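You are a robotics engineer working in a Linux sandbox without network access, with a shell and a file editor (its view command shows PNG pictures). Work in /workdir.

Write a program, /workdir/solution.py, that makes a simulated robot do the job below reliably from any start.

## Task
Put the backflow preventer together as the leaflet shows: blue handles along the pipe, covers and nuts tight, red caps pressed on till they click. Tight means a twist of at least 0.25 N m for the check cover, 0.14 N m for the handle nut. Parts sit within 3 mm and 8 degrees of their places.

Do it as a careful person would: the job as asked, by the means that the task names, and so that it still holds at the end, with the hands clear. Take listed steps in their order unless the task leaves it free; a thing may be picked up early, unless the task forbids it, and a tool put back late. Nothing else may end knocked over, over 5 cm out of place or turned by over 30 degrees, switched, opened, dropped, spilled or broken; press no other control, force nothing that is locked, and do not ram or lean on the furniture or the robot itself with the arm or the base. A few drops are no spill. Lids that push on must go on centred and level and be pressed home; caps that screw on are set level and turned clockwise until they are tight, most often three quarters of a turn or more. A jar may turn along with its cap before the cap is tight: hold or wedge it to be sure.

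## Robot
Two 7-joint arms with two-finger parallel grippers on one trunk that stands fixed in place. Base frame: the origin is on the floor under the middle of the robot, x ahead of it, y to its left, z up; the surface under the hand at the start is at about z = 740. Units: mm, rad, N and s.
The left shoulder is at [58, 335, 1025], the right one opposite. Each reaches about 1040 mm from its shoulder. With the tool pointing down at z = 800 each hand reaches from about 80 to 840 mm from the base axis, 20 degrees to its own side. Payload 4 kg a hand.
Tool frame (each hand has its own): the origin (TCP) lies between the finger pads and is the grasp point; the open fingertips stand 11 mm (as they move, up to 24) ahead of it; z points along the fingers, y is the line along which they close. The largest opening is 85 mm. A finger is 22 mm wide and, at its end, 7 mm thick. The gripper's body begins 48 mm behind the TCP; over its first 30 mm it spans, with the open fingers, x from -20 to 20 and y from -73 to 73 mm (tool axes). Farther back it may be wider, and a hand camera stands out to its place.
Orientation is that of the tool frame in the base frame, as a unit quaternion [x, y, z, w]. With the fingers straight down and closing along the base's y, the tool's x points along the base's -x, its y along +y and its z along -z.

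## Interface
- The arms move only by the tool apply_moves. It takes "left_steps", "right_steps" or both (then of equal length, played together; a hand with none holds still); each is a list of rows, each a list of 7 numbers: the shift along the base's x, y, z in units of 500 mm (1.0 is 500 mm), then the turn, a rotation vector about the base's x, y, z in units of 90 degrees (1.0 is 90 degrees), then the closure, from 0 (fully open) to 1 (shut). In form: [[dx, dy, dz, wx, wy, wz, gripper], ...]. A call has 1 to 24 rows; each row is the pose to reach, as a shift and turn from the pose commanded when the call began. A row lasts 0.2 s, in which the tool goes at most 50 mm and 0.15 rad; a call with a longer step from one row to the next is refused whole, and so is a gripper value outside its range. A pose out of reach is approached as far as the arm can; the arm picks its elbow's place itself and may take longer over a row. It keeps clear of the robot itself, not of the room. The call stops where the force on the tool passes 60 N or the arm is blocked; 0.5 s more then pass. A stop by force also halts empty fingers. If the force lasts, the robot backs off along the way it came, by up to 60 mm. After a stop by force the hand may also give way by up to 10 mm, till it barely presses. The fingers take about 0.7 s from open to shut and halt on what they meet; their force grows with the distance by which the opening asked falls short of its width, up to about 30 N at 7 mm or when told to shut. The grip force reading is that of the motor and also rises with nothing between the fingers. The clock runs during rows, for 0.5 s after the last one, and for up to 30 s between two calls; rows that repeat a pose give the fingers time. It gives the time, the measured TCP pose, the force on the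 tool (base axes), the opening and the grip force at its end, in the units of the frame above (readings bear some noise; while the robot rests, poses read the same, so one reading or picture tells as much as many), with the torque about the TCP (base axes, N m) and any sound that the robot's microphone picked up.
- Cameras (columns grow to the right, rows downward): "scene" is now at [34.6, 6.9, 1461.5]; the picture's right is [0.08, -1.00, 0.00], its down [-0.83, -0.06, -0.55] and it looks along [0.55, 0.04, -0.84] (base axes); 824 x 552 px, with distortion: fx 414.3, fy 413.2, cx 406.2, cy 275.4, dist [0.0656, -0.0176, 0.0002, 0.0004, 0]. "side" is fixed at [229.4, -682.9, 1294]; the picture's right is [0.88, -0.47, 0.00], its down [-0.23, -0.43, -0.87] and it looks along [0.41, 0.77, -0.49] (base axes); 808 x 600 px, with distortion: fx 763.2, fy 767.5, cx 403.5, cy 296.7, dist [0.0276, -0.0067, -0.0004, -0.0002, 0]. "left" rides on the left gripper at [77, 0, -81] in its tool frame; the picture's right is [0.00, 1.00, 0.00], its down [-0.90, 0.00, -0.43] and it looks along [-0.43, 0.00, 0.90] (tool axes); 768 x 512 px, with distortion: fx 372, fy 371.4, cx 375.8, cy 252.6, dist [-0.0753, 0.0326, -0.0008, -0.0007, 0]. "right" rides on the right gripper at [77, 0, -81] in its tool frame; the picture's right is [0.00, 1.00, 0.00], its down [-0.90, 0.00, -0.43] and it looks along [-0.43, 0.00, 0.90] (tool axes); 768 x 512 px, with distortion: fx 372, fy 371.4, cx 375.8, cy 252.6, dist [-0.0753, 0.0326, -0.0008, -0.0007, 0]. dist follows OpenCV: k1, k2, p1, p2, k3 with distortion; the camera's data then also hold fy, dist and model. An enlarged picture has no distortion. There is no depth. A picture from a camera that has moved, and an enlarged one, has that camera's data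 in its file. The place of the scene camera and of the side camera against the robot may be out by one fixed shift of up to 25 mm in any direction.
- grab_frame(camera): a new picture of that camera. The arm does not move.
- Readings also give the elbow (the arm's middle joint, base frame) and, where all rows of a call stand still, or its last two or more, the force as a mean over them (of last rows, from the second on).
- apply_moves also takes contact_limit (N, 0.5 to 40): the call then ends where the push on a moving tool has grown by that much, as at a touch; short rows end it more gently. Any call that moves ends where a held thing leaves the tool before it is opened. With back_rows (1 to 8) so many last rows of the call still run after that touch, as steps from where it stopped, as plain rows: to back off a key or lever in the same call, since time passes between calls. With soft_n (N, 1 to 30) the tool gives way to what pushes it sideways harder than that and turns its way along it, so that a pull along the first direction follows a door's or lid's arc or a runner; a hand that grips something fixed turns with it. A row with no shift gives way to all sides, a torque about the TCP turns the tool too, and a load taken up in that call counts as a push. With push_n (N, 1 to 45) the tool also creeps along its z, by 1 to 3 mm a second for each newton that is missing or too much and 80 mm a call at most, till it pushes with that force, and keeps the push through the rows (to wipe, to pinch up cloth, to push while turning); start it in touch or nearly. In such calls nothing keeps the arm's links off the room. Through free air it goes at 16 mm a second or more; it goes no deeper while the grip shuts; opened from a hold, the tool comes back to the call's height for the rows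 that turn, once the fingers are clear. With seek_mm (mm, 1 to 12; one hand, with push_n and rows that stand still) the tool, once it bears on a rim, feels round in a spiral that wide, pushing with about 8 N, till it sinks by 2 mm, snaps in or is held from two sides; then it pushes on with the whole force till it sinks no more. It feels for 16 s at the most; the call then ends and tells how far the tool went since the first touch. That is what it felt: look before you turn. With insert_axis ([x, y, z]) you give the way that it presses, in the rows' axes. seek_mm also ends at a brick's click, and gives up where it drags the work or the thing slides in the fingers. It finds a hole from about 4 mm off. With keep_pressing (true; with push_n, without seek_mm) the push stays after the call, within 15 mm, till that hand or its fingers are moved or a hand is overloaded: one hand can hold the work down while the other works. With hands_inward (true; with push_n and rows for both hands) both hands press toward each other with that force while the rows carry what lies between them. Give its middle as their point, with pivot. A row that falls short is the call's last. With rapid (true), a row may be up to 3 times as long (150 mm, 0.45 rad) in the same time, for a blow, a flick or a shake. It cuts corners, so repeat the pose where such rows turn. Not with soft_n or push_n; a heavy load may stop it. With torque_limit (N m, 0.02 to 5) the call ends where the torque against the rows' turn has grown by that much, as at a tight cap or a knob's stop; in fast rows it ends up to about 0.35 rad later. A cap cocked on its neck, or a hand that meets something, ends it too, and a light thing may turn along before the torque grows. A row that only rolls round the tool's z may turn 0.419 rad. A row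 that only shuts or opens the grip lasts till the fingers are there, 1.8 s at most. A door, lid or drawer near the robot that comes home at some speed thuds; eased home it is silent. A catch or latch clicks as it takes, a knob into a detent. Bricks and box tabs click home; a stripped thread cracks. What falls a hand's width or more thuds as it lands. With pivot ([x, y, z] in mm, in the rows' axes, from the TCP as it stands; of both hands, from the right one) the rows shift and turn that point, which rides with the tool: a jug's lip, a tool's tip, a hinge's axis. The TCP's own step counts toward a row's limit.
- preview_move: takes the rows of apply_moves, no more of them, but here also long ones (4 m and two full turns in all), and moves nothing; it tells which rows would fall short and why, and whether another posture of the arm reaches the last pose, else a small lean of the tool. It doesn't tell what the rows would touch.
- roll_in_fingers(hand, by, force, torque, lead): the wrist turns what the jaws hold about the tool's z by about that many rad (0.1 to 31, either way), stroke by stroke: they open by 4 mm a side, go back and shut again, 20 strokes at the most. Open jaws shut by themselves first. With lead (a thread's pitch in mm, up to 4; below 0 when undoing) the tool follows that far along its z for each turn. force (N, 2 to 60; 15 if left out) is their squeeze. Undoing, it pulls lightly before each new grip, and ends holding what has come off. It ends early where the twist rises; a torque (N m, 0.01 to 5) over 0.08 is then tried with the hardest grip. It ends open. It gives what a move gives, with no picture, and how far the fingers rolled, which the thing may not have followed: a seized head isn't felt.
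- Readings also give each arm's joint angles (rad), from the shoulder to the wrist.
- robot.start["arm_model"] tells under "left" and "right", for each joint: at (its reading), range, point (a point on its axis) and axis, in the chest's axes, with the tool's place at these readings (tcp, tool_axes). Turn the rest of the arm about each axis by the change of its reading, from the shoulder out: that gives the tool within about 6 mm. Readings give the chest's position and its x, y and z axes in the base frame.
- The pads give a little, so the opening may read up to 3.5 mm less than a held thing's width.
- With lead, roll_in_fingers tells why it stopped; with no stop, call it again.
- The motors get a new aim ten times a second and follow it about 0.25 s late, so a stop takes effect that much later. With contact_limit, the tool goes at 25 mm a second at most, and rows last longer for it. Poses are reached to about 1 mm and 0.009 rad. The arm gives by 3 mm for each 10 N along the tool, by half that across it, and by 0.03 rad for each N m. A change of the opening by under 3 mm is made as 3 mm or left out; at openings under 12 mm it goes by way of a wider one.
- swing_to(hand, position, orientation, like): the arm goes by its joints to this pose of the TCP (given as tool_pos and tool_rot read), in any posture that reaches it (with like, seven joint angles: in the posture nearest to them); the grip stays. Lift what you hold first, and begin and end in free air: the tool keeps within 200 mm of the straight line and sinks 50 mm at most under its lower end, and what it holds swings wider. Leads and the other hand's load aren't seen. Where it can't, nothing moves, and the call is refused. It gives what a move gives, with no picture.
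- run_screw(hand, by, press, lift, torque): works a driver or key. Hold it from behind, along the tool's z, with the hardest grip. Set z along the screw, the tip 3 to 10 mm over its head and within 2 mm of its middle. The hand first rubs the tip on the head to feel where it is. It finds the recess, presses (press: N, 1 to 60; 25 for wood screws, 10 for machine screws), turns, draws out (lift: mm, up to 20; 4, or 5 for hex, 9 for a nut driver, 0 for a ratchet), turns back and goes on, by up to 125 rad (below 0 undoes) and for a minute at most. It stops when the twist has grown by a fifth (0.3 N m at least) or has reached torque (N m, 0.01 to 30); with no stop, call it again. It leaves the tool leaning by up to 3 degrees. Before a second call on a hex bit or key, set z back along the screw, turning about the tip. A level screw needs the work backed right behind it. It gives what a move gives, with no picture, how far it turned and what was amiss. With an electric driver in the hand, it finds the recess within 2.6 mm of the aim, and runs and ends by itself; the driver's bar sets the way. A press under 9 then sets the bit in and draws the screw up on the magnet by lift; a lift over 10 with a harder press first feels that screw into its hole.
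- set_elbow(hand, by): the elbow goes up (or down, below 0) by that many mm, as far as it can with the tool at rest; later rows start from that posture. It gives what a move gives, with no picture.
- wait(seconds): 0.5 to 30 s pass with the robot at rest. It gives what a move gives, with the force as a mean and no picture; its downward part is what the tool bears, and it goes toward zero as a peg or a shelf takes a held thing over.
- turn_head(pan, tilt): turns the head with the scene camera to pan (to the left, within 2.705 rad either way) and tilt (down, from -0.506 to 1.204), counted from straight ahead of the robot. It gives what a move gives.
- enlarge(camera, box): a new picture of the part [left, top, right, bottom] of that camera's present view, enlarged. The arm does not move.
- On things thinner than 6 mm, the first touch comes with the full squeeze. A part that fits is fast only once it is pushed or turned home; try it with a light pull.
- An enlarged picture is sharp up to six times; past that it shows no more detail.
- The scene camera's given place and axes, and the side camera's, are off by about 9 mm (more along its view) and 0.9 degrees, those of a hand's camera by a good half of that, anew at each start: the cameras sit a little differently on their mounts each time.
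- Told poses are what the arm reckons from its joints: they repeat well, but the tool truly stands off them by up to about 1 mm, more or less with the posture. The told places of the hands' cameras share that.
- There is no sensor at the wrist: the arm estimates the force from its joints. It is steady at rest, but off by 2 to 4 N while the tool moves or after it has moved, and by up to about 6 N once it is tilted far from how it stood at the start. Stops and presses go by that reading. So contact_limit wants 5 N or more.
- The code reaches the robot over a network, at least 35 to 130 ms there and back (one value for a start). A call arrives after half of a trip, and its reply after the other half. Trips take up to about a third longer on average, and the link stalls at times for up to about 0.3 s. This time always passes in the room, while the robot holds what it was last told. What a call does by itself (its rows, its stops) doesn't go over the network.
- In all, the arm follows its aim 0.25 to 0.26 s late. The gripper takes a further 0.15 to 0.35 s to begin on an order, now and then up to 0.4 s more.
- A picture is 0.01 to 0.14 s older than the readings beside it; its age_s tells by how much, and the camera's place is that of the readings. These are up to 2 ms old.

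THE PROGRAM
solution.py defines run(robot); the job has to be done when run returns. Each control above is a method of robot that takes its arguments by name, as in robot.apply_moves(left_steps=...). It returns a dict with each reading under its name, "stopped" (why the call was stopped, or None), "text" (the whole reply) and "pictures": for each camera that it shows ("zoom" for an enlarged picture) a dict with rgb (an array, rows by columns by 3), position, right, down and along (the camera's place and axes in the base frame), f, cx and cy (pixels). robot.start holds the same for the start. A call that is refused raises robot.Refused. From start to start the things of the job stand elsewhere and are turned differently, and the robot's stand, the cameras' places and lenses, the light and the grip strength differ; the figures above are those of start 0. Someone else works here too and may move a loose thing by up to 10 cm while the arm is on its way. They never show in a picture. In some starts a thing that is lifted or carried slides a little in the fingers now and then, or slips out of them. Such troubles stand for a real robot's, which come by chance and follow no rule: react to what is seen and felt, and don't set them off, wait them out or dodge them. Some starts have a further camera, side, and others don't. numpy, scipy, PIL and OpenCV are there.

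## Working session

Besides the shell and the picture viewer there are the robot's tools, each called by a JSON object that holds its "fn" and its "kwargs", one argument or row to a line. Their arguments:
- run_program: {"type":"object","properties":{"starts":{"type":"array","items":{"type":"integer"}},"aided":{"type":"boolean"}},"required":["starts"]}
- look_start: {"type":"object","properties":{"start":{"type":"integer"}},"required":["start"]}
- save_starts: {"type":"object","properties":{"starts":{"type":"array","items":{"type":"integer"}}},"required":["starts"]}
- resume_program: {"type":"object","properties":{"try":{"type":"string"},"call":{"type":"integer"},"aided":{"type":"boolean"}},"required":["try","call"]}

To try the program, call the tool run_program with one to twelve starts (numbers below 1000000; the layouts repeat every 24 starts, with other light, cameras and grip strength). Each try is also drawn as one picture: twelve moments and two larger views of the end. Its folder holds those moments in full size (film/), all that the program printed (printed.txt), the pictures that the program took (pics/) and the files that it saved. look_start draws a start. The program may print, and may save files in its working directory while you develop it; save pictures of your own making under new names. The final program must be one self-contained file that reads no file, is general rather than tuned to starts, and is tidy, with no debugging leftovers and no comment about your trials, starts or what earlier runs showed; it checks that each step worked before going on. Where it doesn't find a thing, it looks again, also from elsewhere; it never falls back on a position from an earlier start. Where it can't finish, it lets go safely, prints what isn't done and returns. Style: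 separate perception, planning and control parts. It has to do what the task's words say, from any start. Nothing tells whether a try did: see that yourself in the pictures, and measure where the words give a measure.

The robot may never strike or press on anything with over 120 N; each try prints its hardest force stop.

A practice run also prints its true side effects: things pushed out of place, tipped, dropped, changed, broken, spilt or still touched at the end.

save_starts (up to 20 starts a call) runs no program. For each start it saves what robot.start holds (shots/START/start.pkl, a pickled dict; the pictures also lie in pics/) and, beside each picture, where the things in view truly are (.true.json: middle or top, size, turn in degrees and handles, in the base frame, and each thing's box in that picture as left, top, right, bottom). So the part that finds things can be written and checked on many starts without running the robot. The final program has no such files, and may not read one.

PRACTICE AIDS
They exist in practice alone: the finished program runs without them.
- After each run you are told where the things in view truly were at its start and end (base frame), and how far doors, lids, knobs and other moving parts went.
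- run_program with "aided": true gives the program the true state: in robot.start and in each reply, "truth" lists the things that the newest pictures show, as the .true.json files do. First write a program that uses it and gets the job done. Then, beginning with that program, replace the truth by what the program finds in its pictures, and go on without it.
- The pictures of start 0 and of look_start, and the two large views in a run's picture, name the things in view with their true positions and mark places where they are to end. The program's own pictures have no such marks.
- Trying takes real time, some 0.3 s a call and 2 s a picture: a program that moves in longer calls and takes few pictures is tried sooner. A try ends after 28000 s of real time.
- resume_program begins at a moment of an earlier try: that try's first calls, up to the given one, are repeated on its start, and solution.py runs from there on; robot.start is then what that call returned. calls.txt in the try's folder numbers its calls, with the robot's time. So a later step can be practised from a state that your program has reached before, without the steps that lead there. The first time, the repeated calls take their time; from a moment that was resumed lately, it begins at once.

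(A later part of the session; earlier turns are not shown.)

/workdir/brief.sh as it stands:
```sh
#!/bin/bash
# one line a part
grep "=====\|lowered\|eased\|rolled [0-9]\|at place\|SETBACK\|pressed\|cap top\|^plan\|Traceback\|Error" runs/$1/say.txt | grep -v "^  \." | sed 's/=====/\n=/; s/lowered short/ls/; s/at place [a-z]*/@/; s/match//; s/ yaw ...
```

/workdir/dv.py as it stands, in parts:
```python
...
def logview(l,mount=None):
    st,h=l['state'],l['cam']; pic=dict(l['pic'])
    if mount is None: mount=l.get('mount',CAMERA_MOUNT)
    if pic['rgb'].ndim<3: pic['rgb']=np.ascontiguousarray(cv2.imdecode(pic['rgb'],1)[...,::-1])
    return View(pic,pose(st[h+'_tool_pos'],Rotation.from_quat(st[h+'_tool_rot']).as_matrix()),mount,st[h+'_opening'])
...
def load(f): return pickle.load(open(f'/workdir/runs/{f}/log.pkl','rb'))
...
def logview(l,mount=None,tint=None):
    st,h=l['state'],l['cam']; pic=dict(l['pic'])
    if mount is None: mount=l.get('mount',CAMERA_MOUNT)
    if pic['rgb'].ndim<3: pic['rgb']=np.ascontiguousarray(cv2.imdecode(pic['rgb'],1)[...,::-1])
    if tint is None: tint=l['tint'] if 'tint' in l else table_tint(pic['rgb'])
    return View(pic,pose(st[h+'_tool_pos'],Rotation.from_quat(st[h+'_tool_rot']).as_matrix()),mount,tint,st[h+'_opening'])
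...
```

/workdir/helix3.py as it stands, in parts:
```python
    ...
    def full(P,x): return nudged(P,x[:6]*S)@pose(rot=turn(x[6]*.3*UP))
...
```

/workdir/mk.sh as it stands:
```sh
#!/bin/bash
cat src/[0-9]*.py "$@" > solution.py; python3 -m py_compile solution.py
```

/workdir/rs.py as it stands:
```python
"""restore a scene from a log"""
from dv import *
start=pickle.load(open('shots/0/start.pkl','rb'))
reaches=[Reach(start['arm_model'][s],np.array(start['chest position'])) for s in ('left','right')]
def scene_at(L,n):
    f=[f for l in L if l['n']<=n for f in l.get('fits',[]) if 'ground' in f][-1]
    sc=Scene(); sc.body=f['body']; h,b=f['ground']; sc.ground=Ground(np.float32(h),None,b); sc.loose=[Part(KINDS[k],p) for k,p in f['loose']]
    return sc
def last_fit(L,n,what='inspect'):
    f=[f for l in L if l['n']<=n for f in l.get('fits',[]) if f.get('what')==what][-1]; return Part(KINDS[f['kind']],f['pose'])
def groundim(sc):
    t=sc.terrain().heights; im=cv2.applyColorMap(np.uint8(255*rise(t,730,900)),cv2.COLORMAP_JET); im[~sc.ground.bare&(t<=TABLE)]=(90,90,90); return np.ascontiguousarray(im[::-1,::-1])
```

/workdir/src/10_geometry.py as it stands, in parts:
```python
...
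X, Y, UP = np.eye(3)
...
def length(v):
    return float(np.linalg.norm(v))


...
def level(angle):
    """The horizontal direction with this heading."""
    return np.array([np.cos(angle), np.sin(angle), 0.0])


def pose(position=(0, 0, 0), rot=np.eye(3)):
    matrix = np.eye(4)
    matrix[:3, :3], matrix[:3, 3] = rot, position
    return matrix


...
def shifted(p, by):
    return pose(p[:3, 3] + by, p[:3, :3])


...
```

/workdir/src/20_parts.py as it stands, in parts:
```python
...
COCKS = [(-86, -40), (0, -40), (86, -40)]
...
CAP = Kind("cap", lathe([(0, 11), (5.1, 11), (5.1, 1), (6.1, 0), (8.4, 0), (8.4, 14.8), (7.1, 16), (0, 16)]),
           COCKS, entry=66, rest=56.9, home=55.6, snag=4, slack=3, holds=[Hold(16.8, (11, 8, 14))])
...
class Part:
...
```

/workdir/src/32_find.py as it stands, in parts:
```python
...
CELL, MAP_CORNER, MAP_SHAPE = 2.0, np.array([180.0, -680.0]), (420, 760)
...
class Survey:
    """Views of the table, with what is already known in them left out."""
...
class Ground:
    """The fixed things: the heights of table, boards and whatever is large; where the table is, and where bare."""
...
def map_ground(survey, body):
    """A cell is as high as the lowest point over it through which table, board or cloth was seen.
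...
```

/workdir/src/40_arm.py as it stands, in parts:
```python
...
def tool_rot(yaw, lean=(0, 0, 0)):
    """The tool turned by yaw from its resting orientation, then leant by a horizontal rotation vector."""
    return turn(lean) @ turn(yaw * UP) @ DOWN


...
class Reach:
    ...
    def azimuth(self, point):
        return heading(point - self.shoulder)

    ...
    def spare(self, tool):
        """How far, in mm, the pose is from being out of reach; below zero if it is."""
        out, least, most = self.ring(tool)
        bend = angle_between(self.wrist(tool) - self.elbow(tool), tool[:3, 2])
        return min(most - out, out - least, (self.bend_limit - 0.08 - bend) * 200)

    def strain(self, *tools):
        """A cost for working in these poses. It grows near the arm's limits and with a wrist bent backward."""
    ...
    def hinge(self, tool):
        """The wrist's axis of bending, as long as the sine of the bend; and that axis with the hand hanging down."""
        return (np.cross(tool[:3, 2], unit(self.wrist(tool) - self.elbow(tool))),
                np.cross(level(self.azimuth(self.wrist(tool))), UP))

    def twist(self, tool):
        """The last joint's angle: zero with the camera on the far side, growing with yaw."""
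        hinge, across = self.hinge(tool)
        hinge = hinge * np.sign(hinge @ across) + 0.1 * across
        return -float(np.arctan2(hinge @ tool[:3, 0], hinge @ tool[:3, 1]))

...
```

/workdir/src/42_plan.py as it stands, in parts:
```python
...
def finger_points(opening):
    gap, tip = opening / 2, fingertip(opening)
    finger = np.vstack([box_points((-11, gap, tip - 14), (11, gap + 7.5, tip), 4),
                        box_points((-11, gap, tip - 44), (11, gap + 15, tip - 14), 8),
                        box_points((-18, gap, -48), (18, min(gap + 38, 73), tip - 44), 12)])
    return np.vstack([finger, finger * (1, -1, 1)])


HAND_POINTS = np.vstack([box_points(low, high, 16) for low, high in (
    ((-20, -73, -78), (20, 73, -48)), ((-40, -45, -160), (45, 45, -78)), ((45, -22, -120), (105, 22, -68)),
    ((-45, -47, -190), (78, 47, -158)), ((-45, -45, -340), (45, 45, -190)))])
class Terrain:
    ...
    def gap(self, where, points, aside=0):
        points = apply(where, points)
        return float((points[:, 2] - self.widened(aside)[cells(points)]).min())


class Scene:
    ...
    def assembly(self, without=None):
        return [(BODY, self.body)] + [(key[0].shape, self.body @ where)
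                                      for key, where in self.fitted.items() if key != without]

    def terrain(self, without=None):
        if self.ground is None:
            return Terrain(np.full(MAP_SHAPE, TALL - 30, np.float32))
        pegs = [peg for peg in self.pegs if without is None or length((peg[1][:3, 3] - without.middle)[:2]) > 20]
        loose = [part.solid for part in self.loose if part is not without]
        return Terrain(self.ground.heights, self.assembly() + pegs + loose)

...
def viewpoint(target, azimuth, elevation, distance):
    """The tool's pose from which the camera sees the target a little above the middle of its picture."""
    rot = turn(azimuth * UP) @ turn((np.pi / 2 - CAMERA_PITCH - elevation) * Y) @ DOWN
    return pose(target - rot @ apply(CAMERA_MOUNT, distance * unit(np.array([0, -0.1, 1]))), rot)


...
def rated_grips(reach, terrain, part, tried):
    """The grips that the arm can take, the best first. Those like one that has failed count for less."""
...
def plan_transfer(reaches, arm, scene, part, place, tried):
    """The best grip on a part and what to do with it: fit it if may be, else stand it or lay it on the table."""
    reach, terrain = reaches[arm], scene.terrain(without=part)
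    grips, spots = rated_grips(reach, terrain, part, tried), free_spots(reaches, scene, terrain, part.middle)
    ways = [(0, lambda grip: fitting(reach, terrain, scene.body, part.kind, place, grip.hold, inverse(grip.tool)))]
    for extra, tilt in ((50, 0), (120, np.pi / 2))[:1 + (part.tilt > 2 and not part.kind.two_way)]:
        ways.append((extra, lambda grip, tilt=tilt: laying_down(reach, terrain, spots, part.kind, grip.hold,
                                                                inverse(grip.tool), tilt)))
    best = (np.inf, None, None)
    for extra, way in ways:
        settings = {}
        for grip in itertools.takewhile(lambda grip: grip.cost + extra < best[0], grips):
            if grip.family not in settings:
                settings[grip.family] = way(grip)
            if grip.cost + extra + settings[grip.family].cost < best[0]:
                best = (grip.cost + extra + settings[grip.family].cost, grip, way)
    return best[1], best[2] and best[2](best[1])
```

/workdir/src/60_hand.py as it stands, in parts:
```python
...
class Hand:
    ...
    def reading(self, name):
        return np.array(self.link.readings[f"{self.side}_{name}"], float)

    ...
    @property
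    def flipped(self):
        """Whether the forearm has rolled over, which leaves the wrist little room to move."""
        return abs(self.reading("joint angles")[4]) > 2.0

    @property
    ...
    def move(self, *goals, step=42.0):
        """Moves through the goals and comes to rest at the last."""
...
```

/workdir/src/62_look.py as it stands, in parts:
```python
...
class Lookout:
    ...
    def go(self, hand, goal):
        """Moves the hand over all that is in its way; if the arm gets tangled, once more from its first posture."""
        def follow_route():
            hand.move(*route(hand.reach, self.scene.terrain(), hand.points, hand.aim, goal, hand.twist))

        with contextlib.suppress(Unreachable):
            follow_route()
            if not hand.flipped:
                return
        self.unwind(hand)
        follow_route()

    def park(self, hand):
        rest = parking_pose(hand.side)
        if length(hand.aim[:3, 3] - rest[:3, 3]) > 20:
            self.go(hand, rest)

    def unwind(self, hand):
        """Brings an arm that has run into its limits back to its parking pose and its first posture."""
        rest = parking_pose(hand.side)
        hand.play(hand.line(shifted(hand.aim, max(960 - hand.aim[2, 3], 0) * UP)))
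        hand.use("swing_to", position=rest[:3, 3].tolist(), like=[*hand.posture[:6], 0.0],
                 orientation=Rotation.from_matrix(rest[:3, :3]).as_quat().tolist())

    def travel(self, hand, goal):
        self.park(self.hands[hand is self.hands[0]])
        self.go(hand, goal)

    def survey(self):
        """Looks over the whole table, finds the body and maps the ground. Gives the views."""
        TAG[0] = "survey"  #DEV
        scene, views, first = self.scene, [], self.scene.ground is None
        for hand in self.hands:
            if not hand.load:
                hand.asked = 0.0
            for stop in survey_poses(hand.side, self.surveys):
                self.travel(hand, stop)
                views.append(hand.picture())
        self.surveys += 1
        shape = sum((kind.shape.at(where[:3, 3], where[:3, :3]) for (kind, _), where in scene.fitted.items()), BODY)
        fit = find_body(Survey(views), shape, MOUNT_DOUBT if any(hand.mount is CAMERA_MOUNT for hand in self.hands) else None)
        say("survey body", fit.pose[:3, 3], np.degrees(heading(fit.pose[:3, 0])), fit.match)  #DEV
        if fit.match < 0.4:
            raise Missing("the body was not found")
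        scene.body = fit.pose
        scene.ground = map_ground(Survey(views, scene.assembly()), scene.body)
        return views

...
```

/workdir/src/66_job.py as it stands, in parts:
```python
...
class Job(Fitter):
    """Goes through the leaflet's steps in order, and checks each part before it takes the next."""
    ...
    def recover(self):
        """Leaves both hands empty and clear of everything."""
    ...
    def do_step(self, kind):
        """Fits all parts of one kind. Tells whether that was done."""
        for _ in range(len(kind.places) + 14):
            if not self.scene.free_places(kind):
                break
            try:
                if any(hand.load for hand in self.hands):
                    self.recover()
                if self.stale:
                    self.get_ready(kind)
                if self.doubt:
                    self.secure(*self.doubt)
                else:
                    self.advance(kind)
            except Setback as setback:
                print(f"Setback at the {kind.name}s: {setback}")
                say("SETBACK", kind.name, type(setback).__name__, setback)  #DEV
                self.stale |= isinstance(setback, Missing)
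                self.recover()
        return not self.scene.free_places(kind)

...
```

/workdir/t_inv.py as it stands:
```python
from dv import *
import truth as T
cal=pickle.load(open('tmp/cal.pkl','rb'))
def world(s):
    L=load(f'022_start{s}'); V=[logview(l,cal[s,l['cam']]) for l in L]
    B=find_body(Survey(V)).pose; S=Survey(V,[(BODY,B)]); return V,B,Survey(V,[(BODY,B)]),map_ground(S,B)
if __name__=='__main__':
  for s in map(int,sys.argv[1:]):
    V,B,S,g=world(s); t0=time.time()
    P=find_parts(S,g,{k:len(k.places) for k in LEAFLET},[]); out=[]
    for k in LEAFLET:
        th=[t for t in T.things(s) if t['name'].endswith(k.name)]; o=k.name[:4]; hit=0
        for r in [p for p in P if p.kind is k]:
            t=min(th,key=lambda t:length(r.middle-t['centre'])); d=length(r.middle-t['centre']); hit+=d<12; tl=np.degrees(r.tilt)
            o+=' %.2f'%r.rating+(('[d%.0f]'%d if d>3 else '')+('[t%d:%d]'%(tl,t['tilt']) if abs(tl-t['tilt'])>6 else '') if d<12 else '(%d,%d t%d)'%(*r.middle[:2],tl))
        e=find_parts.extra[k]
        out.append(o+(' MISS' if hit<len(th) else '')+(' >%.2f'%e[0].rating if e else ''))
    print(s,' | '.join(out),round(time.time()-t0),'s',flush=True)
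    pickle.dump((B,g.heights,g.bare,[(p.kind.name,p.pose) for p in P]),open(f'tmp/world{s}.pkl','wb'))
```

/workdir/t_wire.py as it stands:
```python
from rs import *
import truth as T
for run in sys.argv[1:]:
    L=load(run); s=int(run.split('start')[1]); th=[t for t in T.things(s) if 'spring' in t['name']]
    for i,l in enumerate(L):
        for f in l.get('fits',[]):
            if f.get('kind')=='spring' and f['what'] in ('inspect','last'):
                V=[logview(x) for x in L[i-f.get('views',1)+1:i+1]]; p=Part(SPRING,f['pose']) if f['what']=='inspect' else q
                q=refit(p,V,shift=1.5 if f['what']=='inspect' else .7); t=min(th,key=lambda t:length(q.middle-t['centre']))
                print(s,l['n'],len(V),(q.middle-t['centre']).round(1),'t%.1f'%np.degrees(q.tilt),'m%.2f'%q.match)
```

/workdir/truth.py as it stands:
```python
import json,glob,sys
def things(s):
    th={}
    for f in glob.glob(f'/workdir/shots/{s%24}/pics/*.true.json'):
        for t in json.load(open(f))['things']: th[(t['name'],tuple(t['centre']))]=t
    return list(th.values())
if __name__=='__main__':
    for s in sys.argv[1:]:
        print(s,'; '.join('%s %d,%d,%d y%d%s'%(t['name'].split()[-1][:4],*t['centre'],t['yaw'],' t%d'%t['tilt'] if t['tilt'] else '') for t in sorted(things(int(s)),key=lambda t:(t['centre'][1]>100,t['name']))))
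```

```bash
cd /workdir && (timeout 550 python3 t_wire.py 024_start28 024_start46 024_start33 023_start26 2>&1 | tail -50) 
```

```text
28 409 2 [ 0.1 -0.4  0.9] t89.7 m0.65
28 412 3 [-0.1 -0.3  0.8] t90.5 m0.62
28 414 1 [ 0.3  0.5 -0.5] t90.6 m0.88
28 449 2 [ 130.1 -153.9   83. ] t29.1 m0.33
46 350 2 [-0.5  0.3  0.3] t0.0 m0.86
46 352 1 [0.5 0.2 1.3] t0.0 m0.91
46 373 2 [-0.5 -1.3  1.2] t90.1 m0.68
46 376 3 [-0.6 -0.8  1.6] t89.7 m0.67
46 378 1 [-0.6 -0.6  0.9] t90.4 m0.85
46 387 2 [-2.3 -3.8  1.8] t89.8 m0.65
46 390 3 [-2.4 -3.6  1.8] t90.0 m0.67
46 392 1 [-2.4 -3.4 -0.1] t89.6 m0.94
46 428 2 [124.9 277.1  68.7] t106.7 m0.26
46 431 3 [129.2 282.8  66.1] t85.8 m0.23
46 436 2 [128.2 282.4  66.1] t89.3 m0.29
46 438 3 [121.  281.   59.9] t96.7 m0.25
46 468 2 [-105.3  320.7   -8.3] t90.1 m0.58
46 471 3 [-104.1  320.7   -7.5] t90.1 m0.56
46 473 1 [-101.6  320.9   -9.3] t89.1 m0.70
33 307 2 [-0.4 -0.6  0.7] t0.0 m0.89
33 309 1 [-0.3 -0.6  0.9] t0.0 m0.90
33 330 2 [-0.6 -0.3  0.6] t0.0 m0.87
33 332 1 [-0.5 -0.2  1.2] t0.0 m0.91
26 358 2 [ 1.  -0.7  1. ] t0.0 m0.93
26 361 3 [ 1.  -0.8  0.9] t0.0 m0.93
26 363 1 [ 1.6 -0.2  1.7] t0.0 m1.03
26 384 2 [-0.5 -0.7 -0. ] t0.0 m0.87
26 387 3 [-0.4 -0.8  0.5] t0.0 m0.92
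26 390 1 [ 0.2 -0.5  1.4] t0.0 m1.02
```

```bash
cd /workdir && (timeout 570 python3 t_inv.py 28 31 24 30 2>&1 | tail; timeout 300 python3 t_plan.py 28 31 24 30)
```

```text
28 cap 0.85(777,-47 t89) 0.76 0.73(760,-88 t0) | seat 0.65 0.47 >0.38 | popp 0.93 0.71 >0.28 | spri 0.60[d3] 0.44[t81:90] >0.29 | gask 0.56 0.54 | cove 0.73 0.72 | hand 0.84 0.76[d4][t73:90] >0.23 | nut 0.55[d3] 0.44 >0.33 12 s
31 cap 0.73(728,-227 t177) 0.73(755,-373 t0) 0.71 >0.24 | seat 0.63 0.51 >0.35 | popp 0.84 0.70 | spri 0.59 0.51 >0.30 | gask 0.56 0.52 | cove 0.74 0.66 | hand 0.94 0.90 >0.23 | nut 0.70[t14:0] 0.44[d11][t15:0] >0.38 11 s
24 cap 0.73(809,-282 t0) 0.72 0.70(673,-284 t0) >0.31 | seat 0.68 0.65 >0.35 | popp 0.84 0.71 | spri 0.67 0.66 >0.30 | gask 0.64 0.58 >0.23 | cove 0.71 0.71 | hand 0.97 0.85 | nut 0.59[t12:0] 0.46 >0.43 12 s
30 cap 0.76(679,-317 t0) 0.75 0.74(622,-331 t0) >0.30 | seat 0.73 0.66 >0.26 | popp 0.83 0.79 | spri 0.72 0.55 >0.31 | gask 0.58 0.58 | cove 0.79 0.72 | hand 0.85 0.83 | nut 0.58 0.44 >0.32 12 s
28 body [635. 207.] yaw 4 slide [-60. -60.] margin -95->100 grip [ 1. inf] 1.1s
     capL(11,7) capR(t0 (10, 11, 7) pick10/1 set10/1 drop0.0 0.8s) capR(t90 (-50, 8, 5) pick40/98 set50/16 drop0.0 0.1s) seaL(27,5) seaR(27,5) popL(39,7) popR(t101 (-80, 39, 2) pick21/11 set80/44 drop3.5 0.2s) sprL(t81 (-40, 28, 2) pick41/18 set40/11 drop0.9 0.7s) sprR(t3 (0, 28, 7) pick3/0 set0/0 drop0.0 0.7s) gasL(t0 () pick36/31 set36/8 drop0.0 0.1s) gasR(t0 () pick36/31 set36/8 drop0.0 0.1s) covR(34,7) covL(34,7) hanR(7,5) handle NOGRIP [673. 604. 751.] t73 nutR(3.2,2) nutL(3.2,2)
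31 body [628. -47.] yaw 172 slide [-70. -10.] margin -173->100 grip [2. 0.] 1.1s
     capL(11,7) capR(t177 (160, 8, 3.5) pick18/12 set70/38 drop3.9 RELAY [ 460. -200.] 1.0s) capR(t90 (60, 11, 2) pick30/11 set60/23 drop0.0 0.4s) capR(11,7) seaL(27,5) seaR(27,5) popL(39,7) popR(39,7) sprL(t1 (0, 28, 7) pick1/0 set0/0 drop0.0 0.7s) sprR(28,7) gasR(t0 () pick36/31 set36/8 drop0.0 0.1s) gasL(t0 () pick36/31 set36/8 drop0.0 0.1s) covR(34,7) covL(34,7) hanL(t46 (-20, 5.5, 2) pick26/11 set20/7 drop0.9 RELAY [380. 240.] 0.2s) hanL(7,5) hanR(7,5) nutL(3.2,2) nutR(3.2,2)
24 body [610.  91.] yaw -29 slide [-50.  30.] margin -116->100 grip [1. 4.] 1.1s
     capR(11,7) capL(11,7) capR(t0 (10, 11, 7) pick10/1 set10/1 drop0.0 0.8s) seaL(27,5) seaR(27,5) popL(39,7) popR(39,7) sprL(28,7) sprR(28,7) gasL(t0 () pick36/31 set36/8 drop0.0 0.1s) gasR(t0 () pick36/31 set36/8 drop0.0 0.1s) covL(34,7) covR(34,7) hanL(t18 (10, 7, 5) pick14/3 set10/1 drop0.0 0.1s) hanR(t13 (20, 5.5, 2) pick25/56 set20/7 drop0.9 RELAY [500. -40.] 0.2s) hanR(7,5) nutR(3.2,2) nutL(3.2,2)
30 body [595.  32.] yaw 33 slide [-20.   0.] margin 39->100 grip [0. 1.] 1.0s
     capR(11,7) capR(11,7) capL(11,7) seaL(27,5) seaR(27,5) popL(t104 (-80, 39, 2) pick24/18 set80/43 drop3.5 0.2s) popR(39,7) sprR(t2 (0, 28, 7) pick2/0 set0/0 drop0.0 0.5s) sprL(t3 (0, 28, 7) pick3/0 set0/0 drop0.0 0.7s) gasL(t0 () pick36/31 set36/8 drop0.0 0.1s) gasR(t0 () pick36/31 set36/8 drop0.0 0.1s) covL(34,7) covR(34,7) hanL(t12 (0, 7, 5) pick12/3 set0/0 drop0.0 0.1s) hanR(7,5) nutR(3.2,2) nutL(3.2,2)
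```

```bash
cd /workdir && ./brief.sh 024_start28 260 | grep -i "^cap\|^handle" | tail -8; cat > t_cap.py <<'EOF'
from rs import *
L=load('024_start28'); 
S=[l for l in L if l['tag']=='survey' and l['n']<=100 and l['box'] is None][-12:]
sc=scene_at(L,100); V=[logview(l) for l in S]; sc.ground=map_ground(Survey(V,sc.assembly()),sc.body)
cv2.imwrite('tmp/a.png',groundim(sc))
for l in L:
    for f in l.get('fits',[]):
        if f.get('what')=='inspect' and f['kind']=='cap' and f['pose'][0,3]>760 and f['pose'][1,3]>-70: p=Part(CAP,f['pose'])
print(p.middle,p.pose[:3,2],p.foot)
sc.loose=[q for q in sc.loose if length(q.middle-p.middle)>15 and not (q.kind is CAP)]+[p]
for arm in (0,1):
    t=sc.terrain(without=p); G=rated_grips(reaches[arm],t,p,[])
    for g in G[:6]:
        tool=g.pose; print(arm,g.family[1:],'cost %.0f'%g.cost,'strain %.1f'%reaches[arm].strain(tool,g.approach,shifted(tool,25*UP)),'gap %.1f hand %.1f'%(t.gap(tool,finger_points(g.opening)),t.gap(tool,HAND_POINTS,6)),tool[:3,2],'spare %.0f'%reaches[arm].spare(tool))
    for place in COCKS:
        g,s=plan_transfer(reaches,arm,sc,p,place,[])
        if g: print('  ',place,g.family[1:],g.cost,s.cost,s.place,s.drop)
EOF
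rm -f tmp/a.png; python3 t_cap.py
```

```text
handle left (128, 0) [675. 603. 751.] 890.3 real 1191 SETBACK handle Setback a pose was out of reach 
handle left (128, 0) [675. 603. 751.] 891.1 real 1192 SETBACK handle Setback a pose was out of reach 
handle left (128, 0) [675. 603. 751.] 892.0 real 1193 SETBACK handle Setback a pose was out of reach 
handle left (128, 0) [675. 603. 751.] 892.8 real 1194 SETBACK handle Setback a pose was out of reach 
handle left (128, 0) [675. 603. 751.] 893.8 real 1195 SETBACK handle Setback a pose was out of reach 
handle left (128, 0) [675. 603. 751.] 894.6 real 1196 SETBACK handle Setback a pose was out of reach 
handle left (128, 0) [675. 603. 751.] 895.5 real 1197 SETBACK handle Setback a pose was out of reach 
handle left (128, 0) [675. 603. 751.] 896.3 real 1197 SETBACK handle Setback a pose was out of reach Traceback (most recent call last):
  File "/workdir/t_cap.py", line 4, in <module>
    sc=scene_at(L,100); V=[logview(l) for l in S]; sc.ground=map_ground(Survey(V,sc.assembly()),sc.body)
  File "/workdir/rs.py", line 6, in scene_at
    f=[f for l in L if l['n']<=n for f in l.get('fits',[]) if 'ground' in f][-1]
      ~~~~~~~~~~~~~~~~~~~~~~~~~~~~~~~~~~~~~~~~~~~~~~~~~~~~~~~~~~~~~~~~~~~~~~^^^^
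IndexError: list index out of range
```

View /workdir/tmp/a.png

```text
The path /workdir/tmp/a.png does not exist. Please provide a valid path.
```

```bash
cd /workdir && sed -i 's/<=100/<=120/; s/scene_at(L,100)/scene_at(L,120)/' t_cap.py && python3 - <<'EOF'
from rs import *
L=load('024_start28'); print([l['n'] for l in L for f in l.get('fits',[]) if 'ground' in f])
EOF
python3 t_cap.py
```

```text
[106, 592]
[777.98 -47.04 748.64] [ 0.  1. -0.] 740.226920953962
0 (-80, 11, 2) cost 38 strain 5.4 gap -0.1 hand 7.8 [ 0.25 -0.18 -0.95] spare 11
0 (80, 11, 2) cost 38 strain 5.8 gap -0.1 hand 7.8 [ 0.25 -0.18 -0.95] spare 11
0 (-80, 14, 2) cost 40 strain 5.0 gap -0.1 hand 7.8 [ 0.25 -0.18 -0.95] spare 12
0 (80, 14, 2) cost 41 strain 5.4 gap -0.1 hand 7.8 [ 0.25 -0.18 -0.95] spare 12
0 (-70, 11, 2) cost 57 strain 0.7 gap -1.8 hand 46.8 [ 0.24 -0.35 -0.91] spare 31
0 (70, 11, 2) cost 58 strain 0.9 gap -1.8 hand 46.8 [ 0.24 -0.35 -0.91] spare 31
   (-86, -40) (70, 11, 2) 57.61349974887298 29.912906517477733 (-86, -40) 0
   (0, -40) (70, 11, 2) 57.61349974887298 31.335023948018733 (0, -40) 0
   (86, -40) (70, 11, 2) 57.61349974887298 31.097234737991815 (86, -40) 0
1 (90, 11, 2) cost 14 strain 1.0 gap 1.7 hand 5.4 [ 0.26 -0.   -0.97] spare 25
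1 (-90, 11, 2) cost 15 strain 1.5 gap 1.7 hand 5.4 [ 0.26 -0.   -0.97] spare 25
1 (90, 14, 2) cost 18 strain 1.4 gap 1.7 hand 5.4 [ 0.26 -0.   -0.97] spare 24
1 (-90, 14, 2) cost 18 strain 1.9 gap 1.7 hand 5.4 [ 0.26 -0.   -0.97] spare 24
1 (90, 11, 2) cost 82 strain 0.4 gap -3.2 hand 24.1 [ 0.5  -0.01 -0.87] spare 98
1 (-90, 11, 2) cost 83 strain 1.2 gap -3.2 hand 24.1 [ 0.5  -0.01 -0.87] spare 98
```

```bash
cd /workdir && python3 - <<'EOF'
def sub(f,a,b,n=1):
    s=open(f).read(); assert s.count(a)>=1,(f,a); open(f,'w').write(s.replace(a,b) if n==0 else s.replace(a,b,n))
sub('src/42_plan.py','''((50, 0), (120, np.pi / 2))[:1 + (part.tilt > 2 and not part.kind.two_way)]:''','''((50, 0), (120, np.pi / 2)):''')
EOF
python3 t_cap.py | tail -4
```

```text
1 (-90, 11, 2) cost 83 strain 1.2 gap -3.2 hand 24.1 [ 0.5  -0.01 -0.87] spare 98
   (-86, -40) (90, 11, 2) 14.220418512721444 3.6294889056093753 None 0
   (0, -40) (90, 11, 2) 14.220418512721444 3.6294889056093753 None 0
   (86, -40) (90, 11, 2) 14.220418512721444 3.6294889056093753 None 0
```

View /workdir/tmp/a.png

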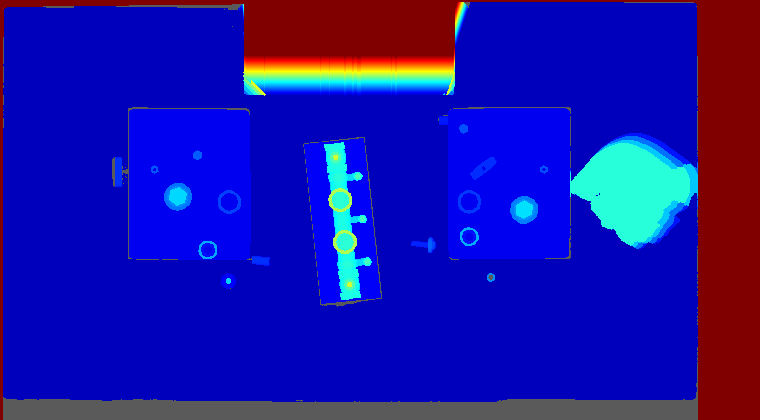

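```bash
cd /workdir && cat > dev_unwind.py <<'EOF'
def run(robot):
    try:
        j=Job(robot); j.scene.ground=Ground(np.full(MAP_SHAPE,850,np.float32),None,None); j.scene.body=pose((600,0,740))
        for hand,y in ((j.hands[1],-200),(j.hands[0],240)):
            az=hand.reach.azimuth(np.array([460,y,0.]))
            for yaw,lean in ((np.pi,70),(np.pi/2,65),(-np.pi/2-0.5,75)):
                g=pose((460,y,900),tool_rot(yaw+az,-np.radians(lean)*level(az+np.pi/2)))
                print(hand.side,'strain',hand.reach.strain(g),'inward',np.dot(*hand.reach.hinge(g)),'twist',hand.reach.twist(g))
                for goal in (g,viewpoint(np.array([600,y,800.]),az+2.5,1.0,220)):
                    try: j.travel(hand,goal)
                    except Setback as s: print('  setback',type(s).__name__,s)
                    print('  ',hand.link.n,hand.reading('joint angles').round(2),hand.twist,hand.reach.twist(goal),length(hand.pose[:3,3]-goal[:3,3]))
    except Exception: import traceback; print(traceback.format_exc())
EOF
./mk.sh dev_unwind.py
```

```text
(no output)
```

{"fn": "run_program", "kwargs": {
  "starts": [31]
}}

```text
start 31: the program ran to its end; ended at 140 s after 33 calls; force stops 0; side effects: none; picture: runs/025_start31/film.png
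truly, at the start (base frame, mm): backflow preventer middle [628.0, -46.0, 785.0], turned 172.0 degrees; check seat middle [474.0, 261.0, 755.0], turned -180.0 degrees; check poppet middle [448.0, 148.0, 763.0], turned 144.0 degrees; check spring middle [504.0, 199.0, 765.0], turned 148.0 degrees; cover gasket middle [615.0, 180.0, 761.0], turned -90.0 degrees; tee handle middle [646.0, 387.0, 750.0], turned -1.0 degrees; check seat middle [545.0, -300.0, 765.0], turned -90.0 degrees; check poppet middle [545.0, -370.0, 776.0], turned -90.0 degrees; check spring middle [556.0, -424.0, 766.0], turned 46.0 degrees; cover gasket middle [615.0, -300.0, 761.0], turned -90.0 degrees; tee handle middle [751.0, -320.0, 755.0], turned -92.0 degrees; check cover middle [615.0, 286.0, 768.0], turned -17.0 degrees; handle nut middle [680.0, 330.0, 760.0], turned -90.0 degrees; test cock cap middle [711.0, 349.0, 757.0], turned -122.0 degrees; check cover middle [615.0, -375.0, 769.0], turned -90.0 degrees; handle nut middle [680.0, -450.0, 761.0], turned -90.0 degrees
truly, at the end (base frame, mm): backflow preventer middle [628.0, -46.0, 785.0], turned 172.0 degrees; check seat middle [474.0, 261.0, 755.0], turned -180.0 degrees; check poppet middle [448.0, 148.0, 763.0], turned 144.0 degrees; check spring middle [504.0, 199.0, 765.0], turned 148.0 degrees; cover gasket middle [615.0, 180.0, 761.0], turned -90.0 degrees; tee handle middle [646.0, 387.0, 750.0], turned -1.0 degrees; check seat middle [545.0, -300.0, 765.0], turned -90.0 degrees; check poppet middle [545.0, -370.0, 776.0], turned -90.0 degrees; check spring middle [556.0, -424.0, 766.0], turned 46.0 degrees; cover gasket middle [615.0, -300.0, 761.0], turned -90.0 degrees; tee handle middle [751.0, -320.0, 755.0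], turned -92.0 degrees; check cover middle [615.0, 286.0, 768.0], turned -17.0 degrees; handle nut middle [680.0, 330.0, 760.0], turned -90.0 degrees; test cock cap middle [711.0, 349.0, 757.0], turned -122.0 degrees; check cover middle [615.0, -375.0, 769.0], turned -90.0 degrees; handle nut middle [680.0, -450.0, 761.0], turned -90.0 degrees
right strain inf inward -0.8435066176417418 twist -2.128078820731954e-16
  setback Unreachable a pose was out of reach
   7 [-0.17  0.86 -0.57  2.53 -0.09 -1.33  0.44] 0.435 -2.128078820731954e-16 104.80162212485074
   8 [ 0.82  0.7   0.91  1.51 -0.56  1.09 -0.14] -0.14 -0.6608755162904186 0.4393435936560675
right strain inf inward -0.9797540300889539 twist -1.5707963267948968
  setback Unreachable a pose was out of reach
   12 [-0.32  0.91 -0.94  2.53 -0.33 -1.31 -0.86] -0.857 -1.5707963267948968 96.55029777271538
   13 [ 0.76  0.67  0.79  1.5  -0.46  1.06 -0.22] -0.222 -0.6608755162904186 0.5358769079626718
right strain inf inward -0.6405994228965916 twist 1.0707963267948961
  setback Unreachable a pose was out of reach
   17 [-0.29  1.08 -0.86  2.53 -0.09 -1.57  1.81] 1.806 1.0707963267948961 117.67693061938694
   22 [-0.19  0.75 -0.88  1.46  0.72  1.16 -1.13] -1.133 -0.6608755162904186 0.4229438805393194
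left strain inf inward -0.7105659323876522 twist -3.4677520158811053e-16
  setback Setback stopped in row 11 (left hand): the arm was blocked; the commanded pose is now the measured one
   27 [-1.09  0.74 -1.29  2.32 -0.88 -0.5   1.37] -1.368 -3.4677520158811053e-16 138.21320486842058
   29 [-0.54  1.19 -1.66  1.46 -1.93 -1.57  3.05] -3.053 -0.8205359370477614 0.1525384573122977
left strain inf inward -0.9378926010213238 twist -1.5707963267948968
  setback Setback stopped in row 7 (left hand): the arm was blocked (upper arm on something outside); the commanded pose is now the measured one
   30 [-0.69  1.14 -1.75  2.08 -1.57 -1.27  2.93] -2.929 -1.5707963267948968 80.2897876445068
   31 [-0.54  1.18 -1.65  1.47 -1.94 -1.56  3.05] -3.054 -0.8205359370477614 0.8953556062988015
left strain inf inward -0.44528935354205657 twist 1.0707963267948961
  setback Setback stopped in row 8 (left hand): the arm was blocked (upper arm on something outside); the commanded pose is now the measured one
   32 [-0.78  0.99 -1.61  2.04 -1.69 -1.04  2.1 ] -2.096 1.0707963267948961 88.62358602539169
   33 [-0.54  1.18 -1.65  1.46 -1.94 -1.56  3.06] -3.063 -0.8205359370477614 0.3803856200320735
```

```bash
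cd /workdir && python3 - <<'EOF'
def sub(f,a,b,n=1):
    s=open(f).read(); assert s.count(a)>=1,(f,a); open(f,'w').write(s.replace(a,b) if n==0 else s.replace(a,b,n))
sub('src/60_hand.py','''    def flipped(self):
        """Whether the forearm has rolled over, which leaves the wrist little room to move."""
        return abs(self.reading("joint angles")[4]) > 2.0
''','''    def tangled(self):
        """Whether the forearm has rolled over or the wrist bends far backward, which leaves little room to move."""
        roll, bend = self.reading("joint angles")[4:6]
        return abs(roll) > 1.8 or bend < -0.9
''')
sub('src/62_look.py','''            if not hand.flipped:
                return
        self.unwind(hand)
''','''            if not hand.tangled:
                return
        with contextlib.suppress(Setback):
            self.unwind(hand)
''')
sub('src/66_job.py','''        self.recover()
        for hand in self.hands:
            self.park(hand)
''','''        with contextlib.suppress(Setback):
            self.recover()
            for hand in self.hands:
                self.park(hand)
''')
sub('src/66_job.py','''                if not hand.load:
                    self.unwind(hand)
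''','''                if not hand.load:
                    with contextlib.suppress(Setback):
                        self.unwind(hand)
''')
EOF
./mk.sh devrun.py
```

```text
(no output)
```

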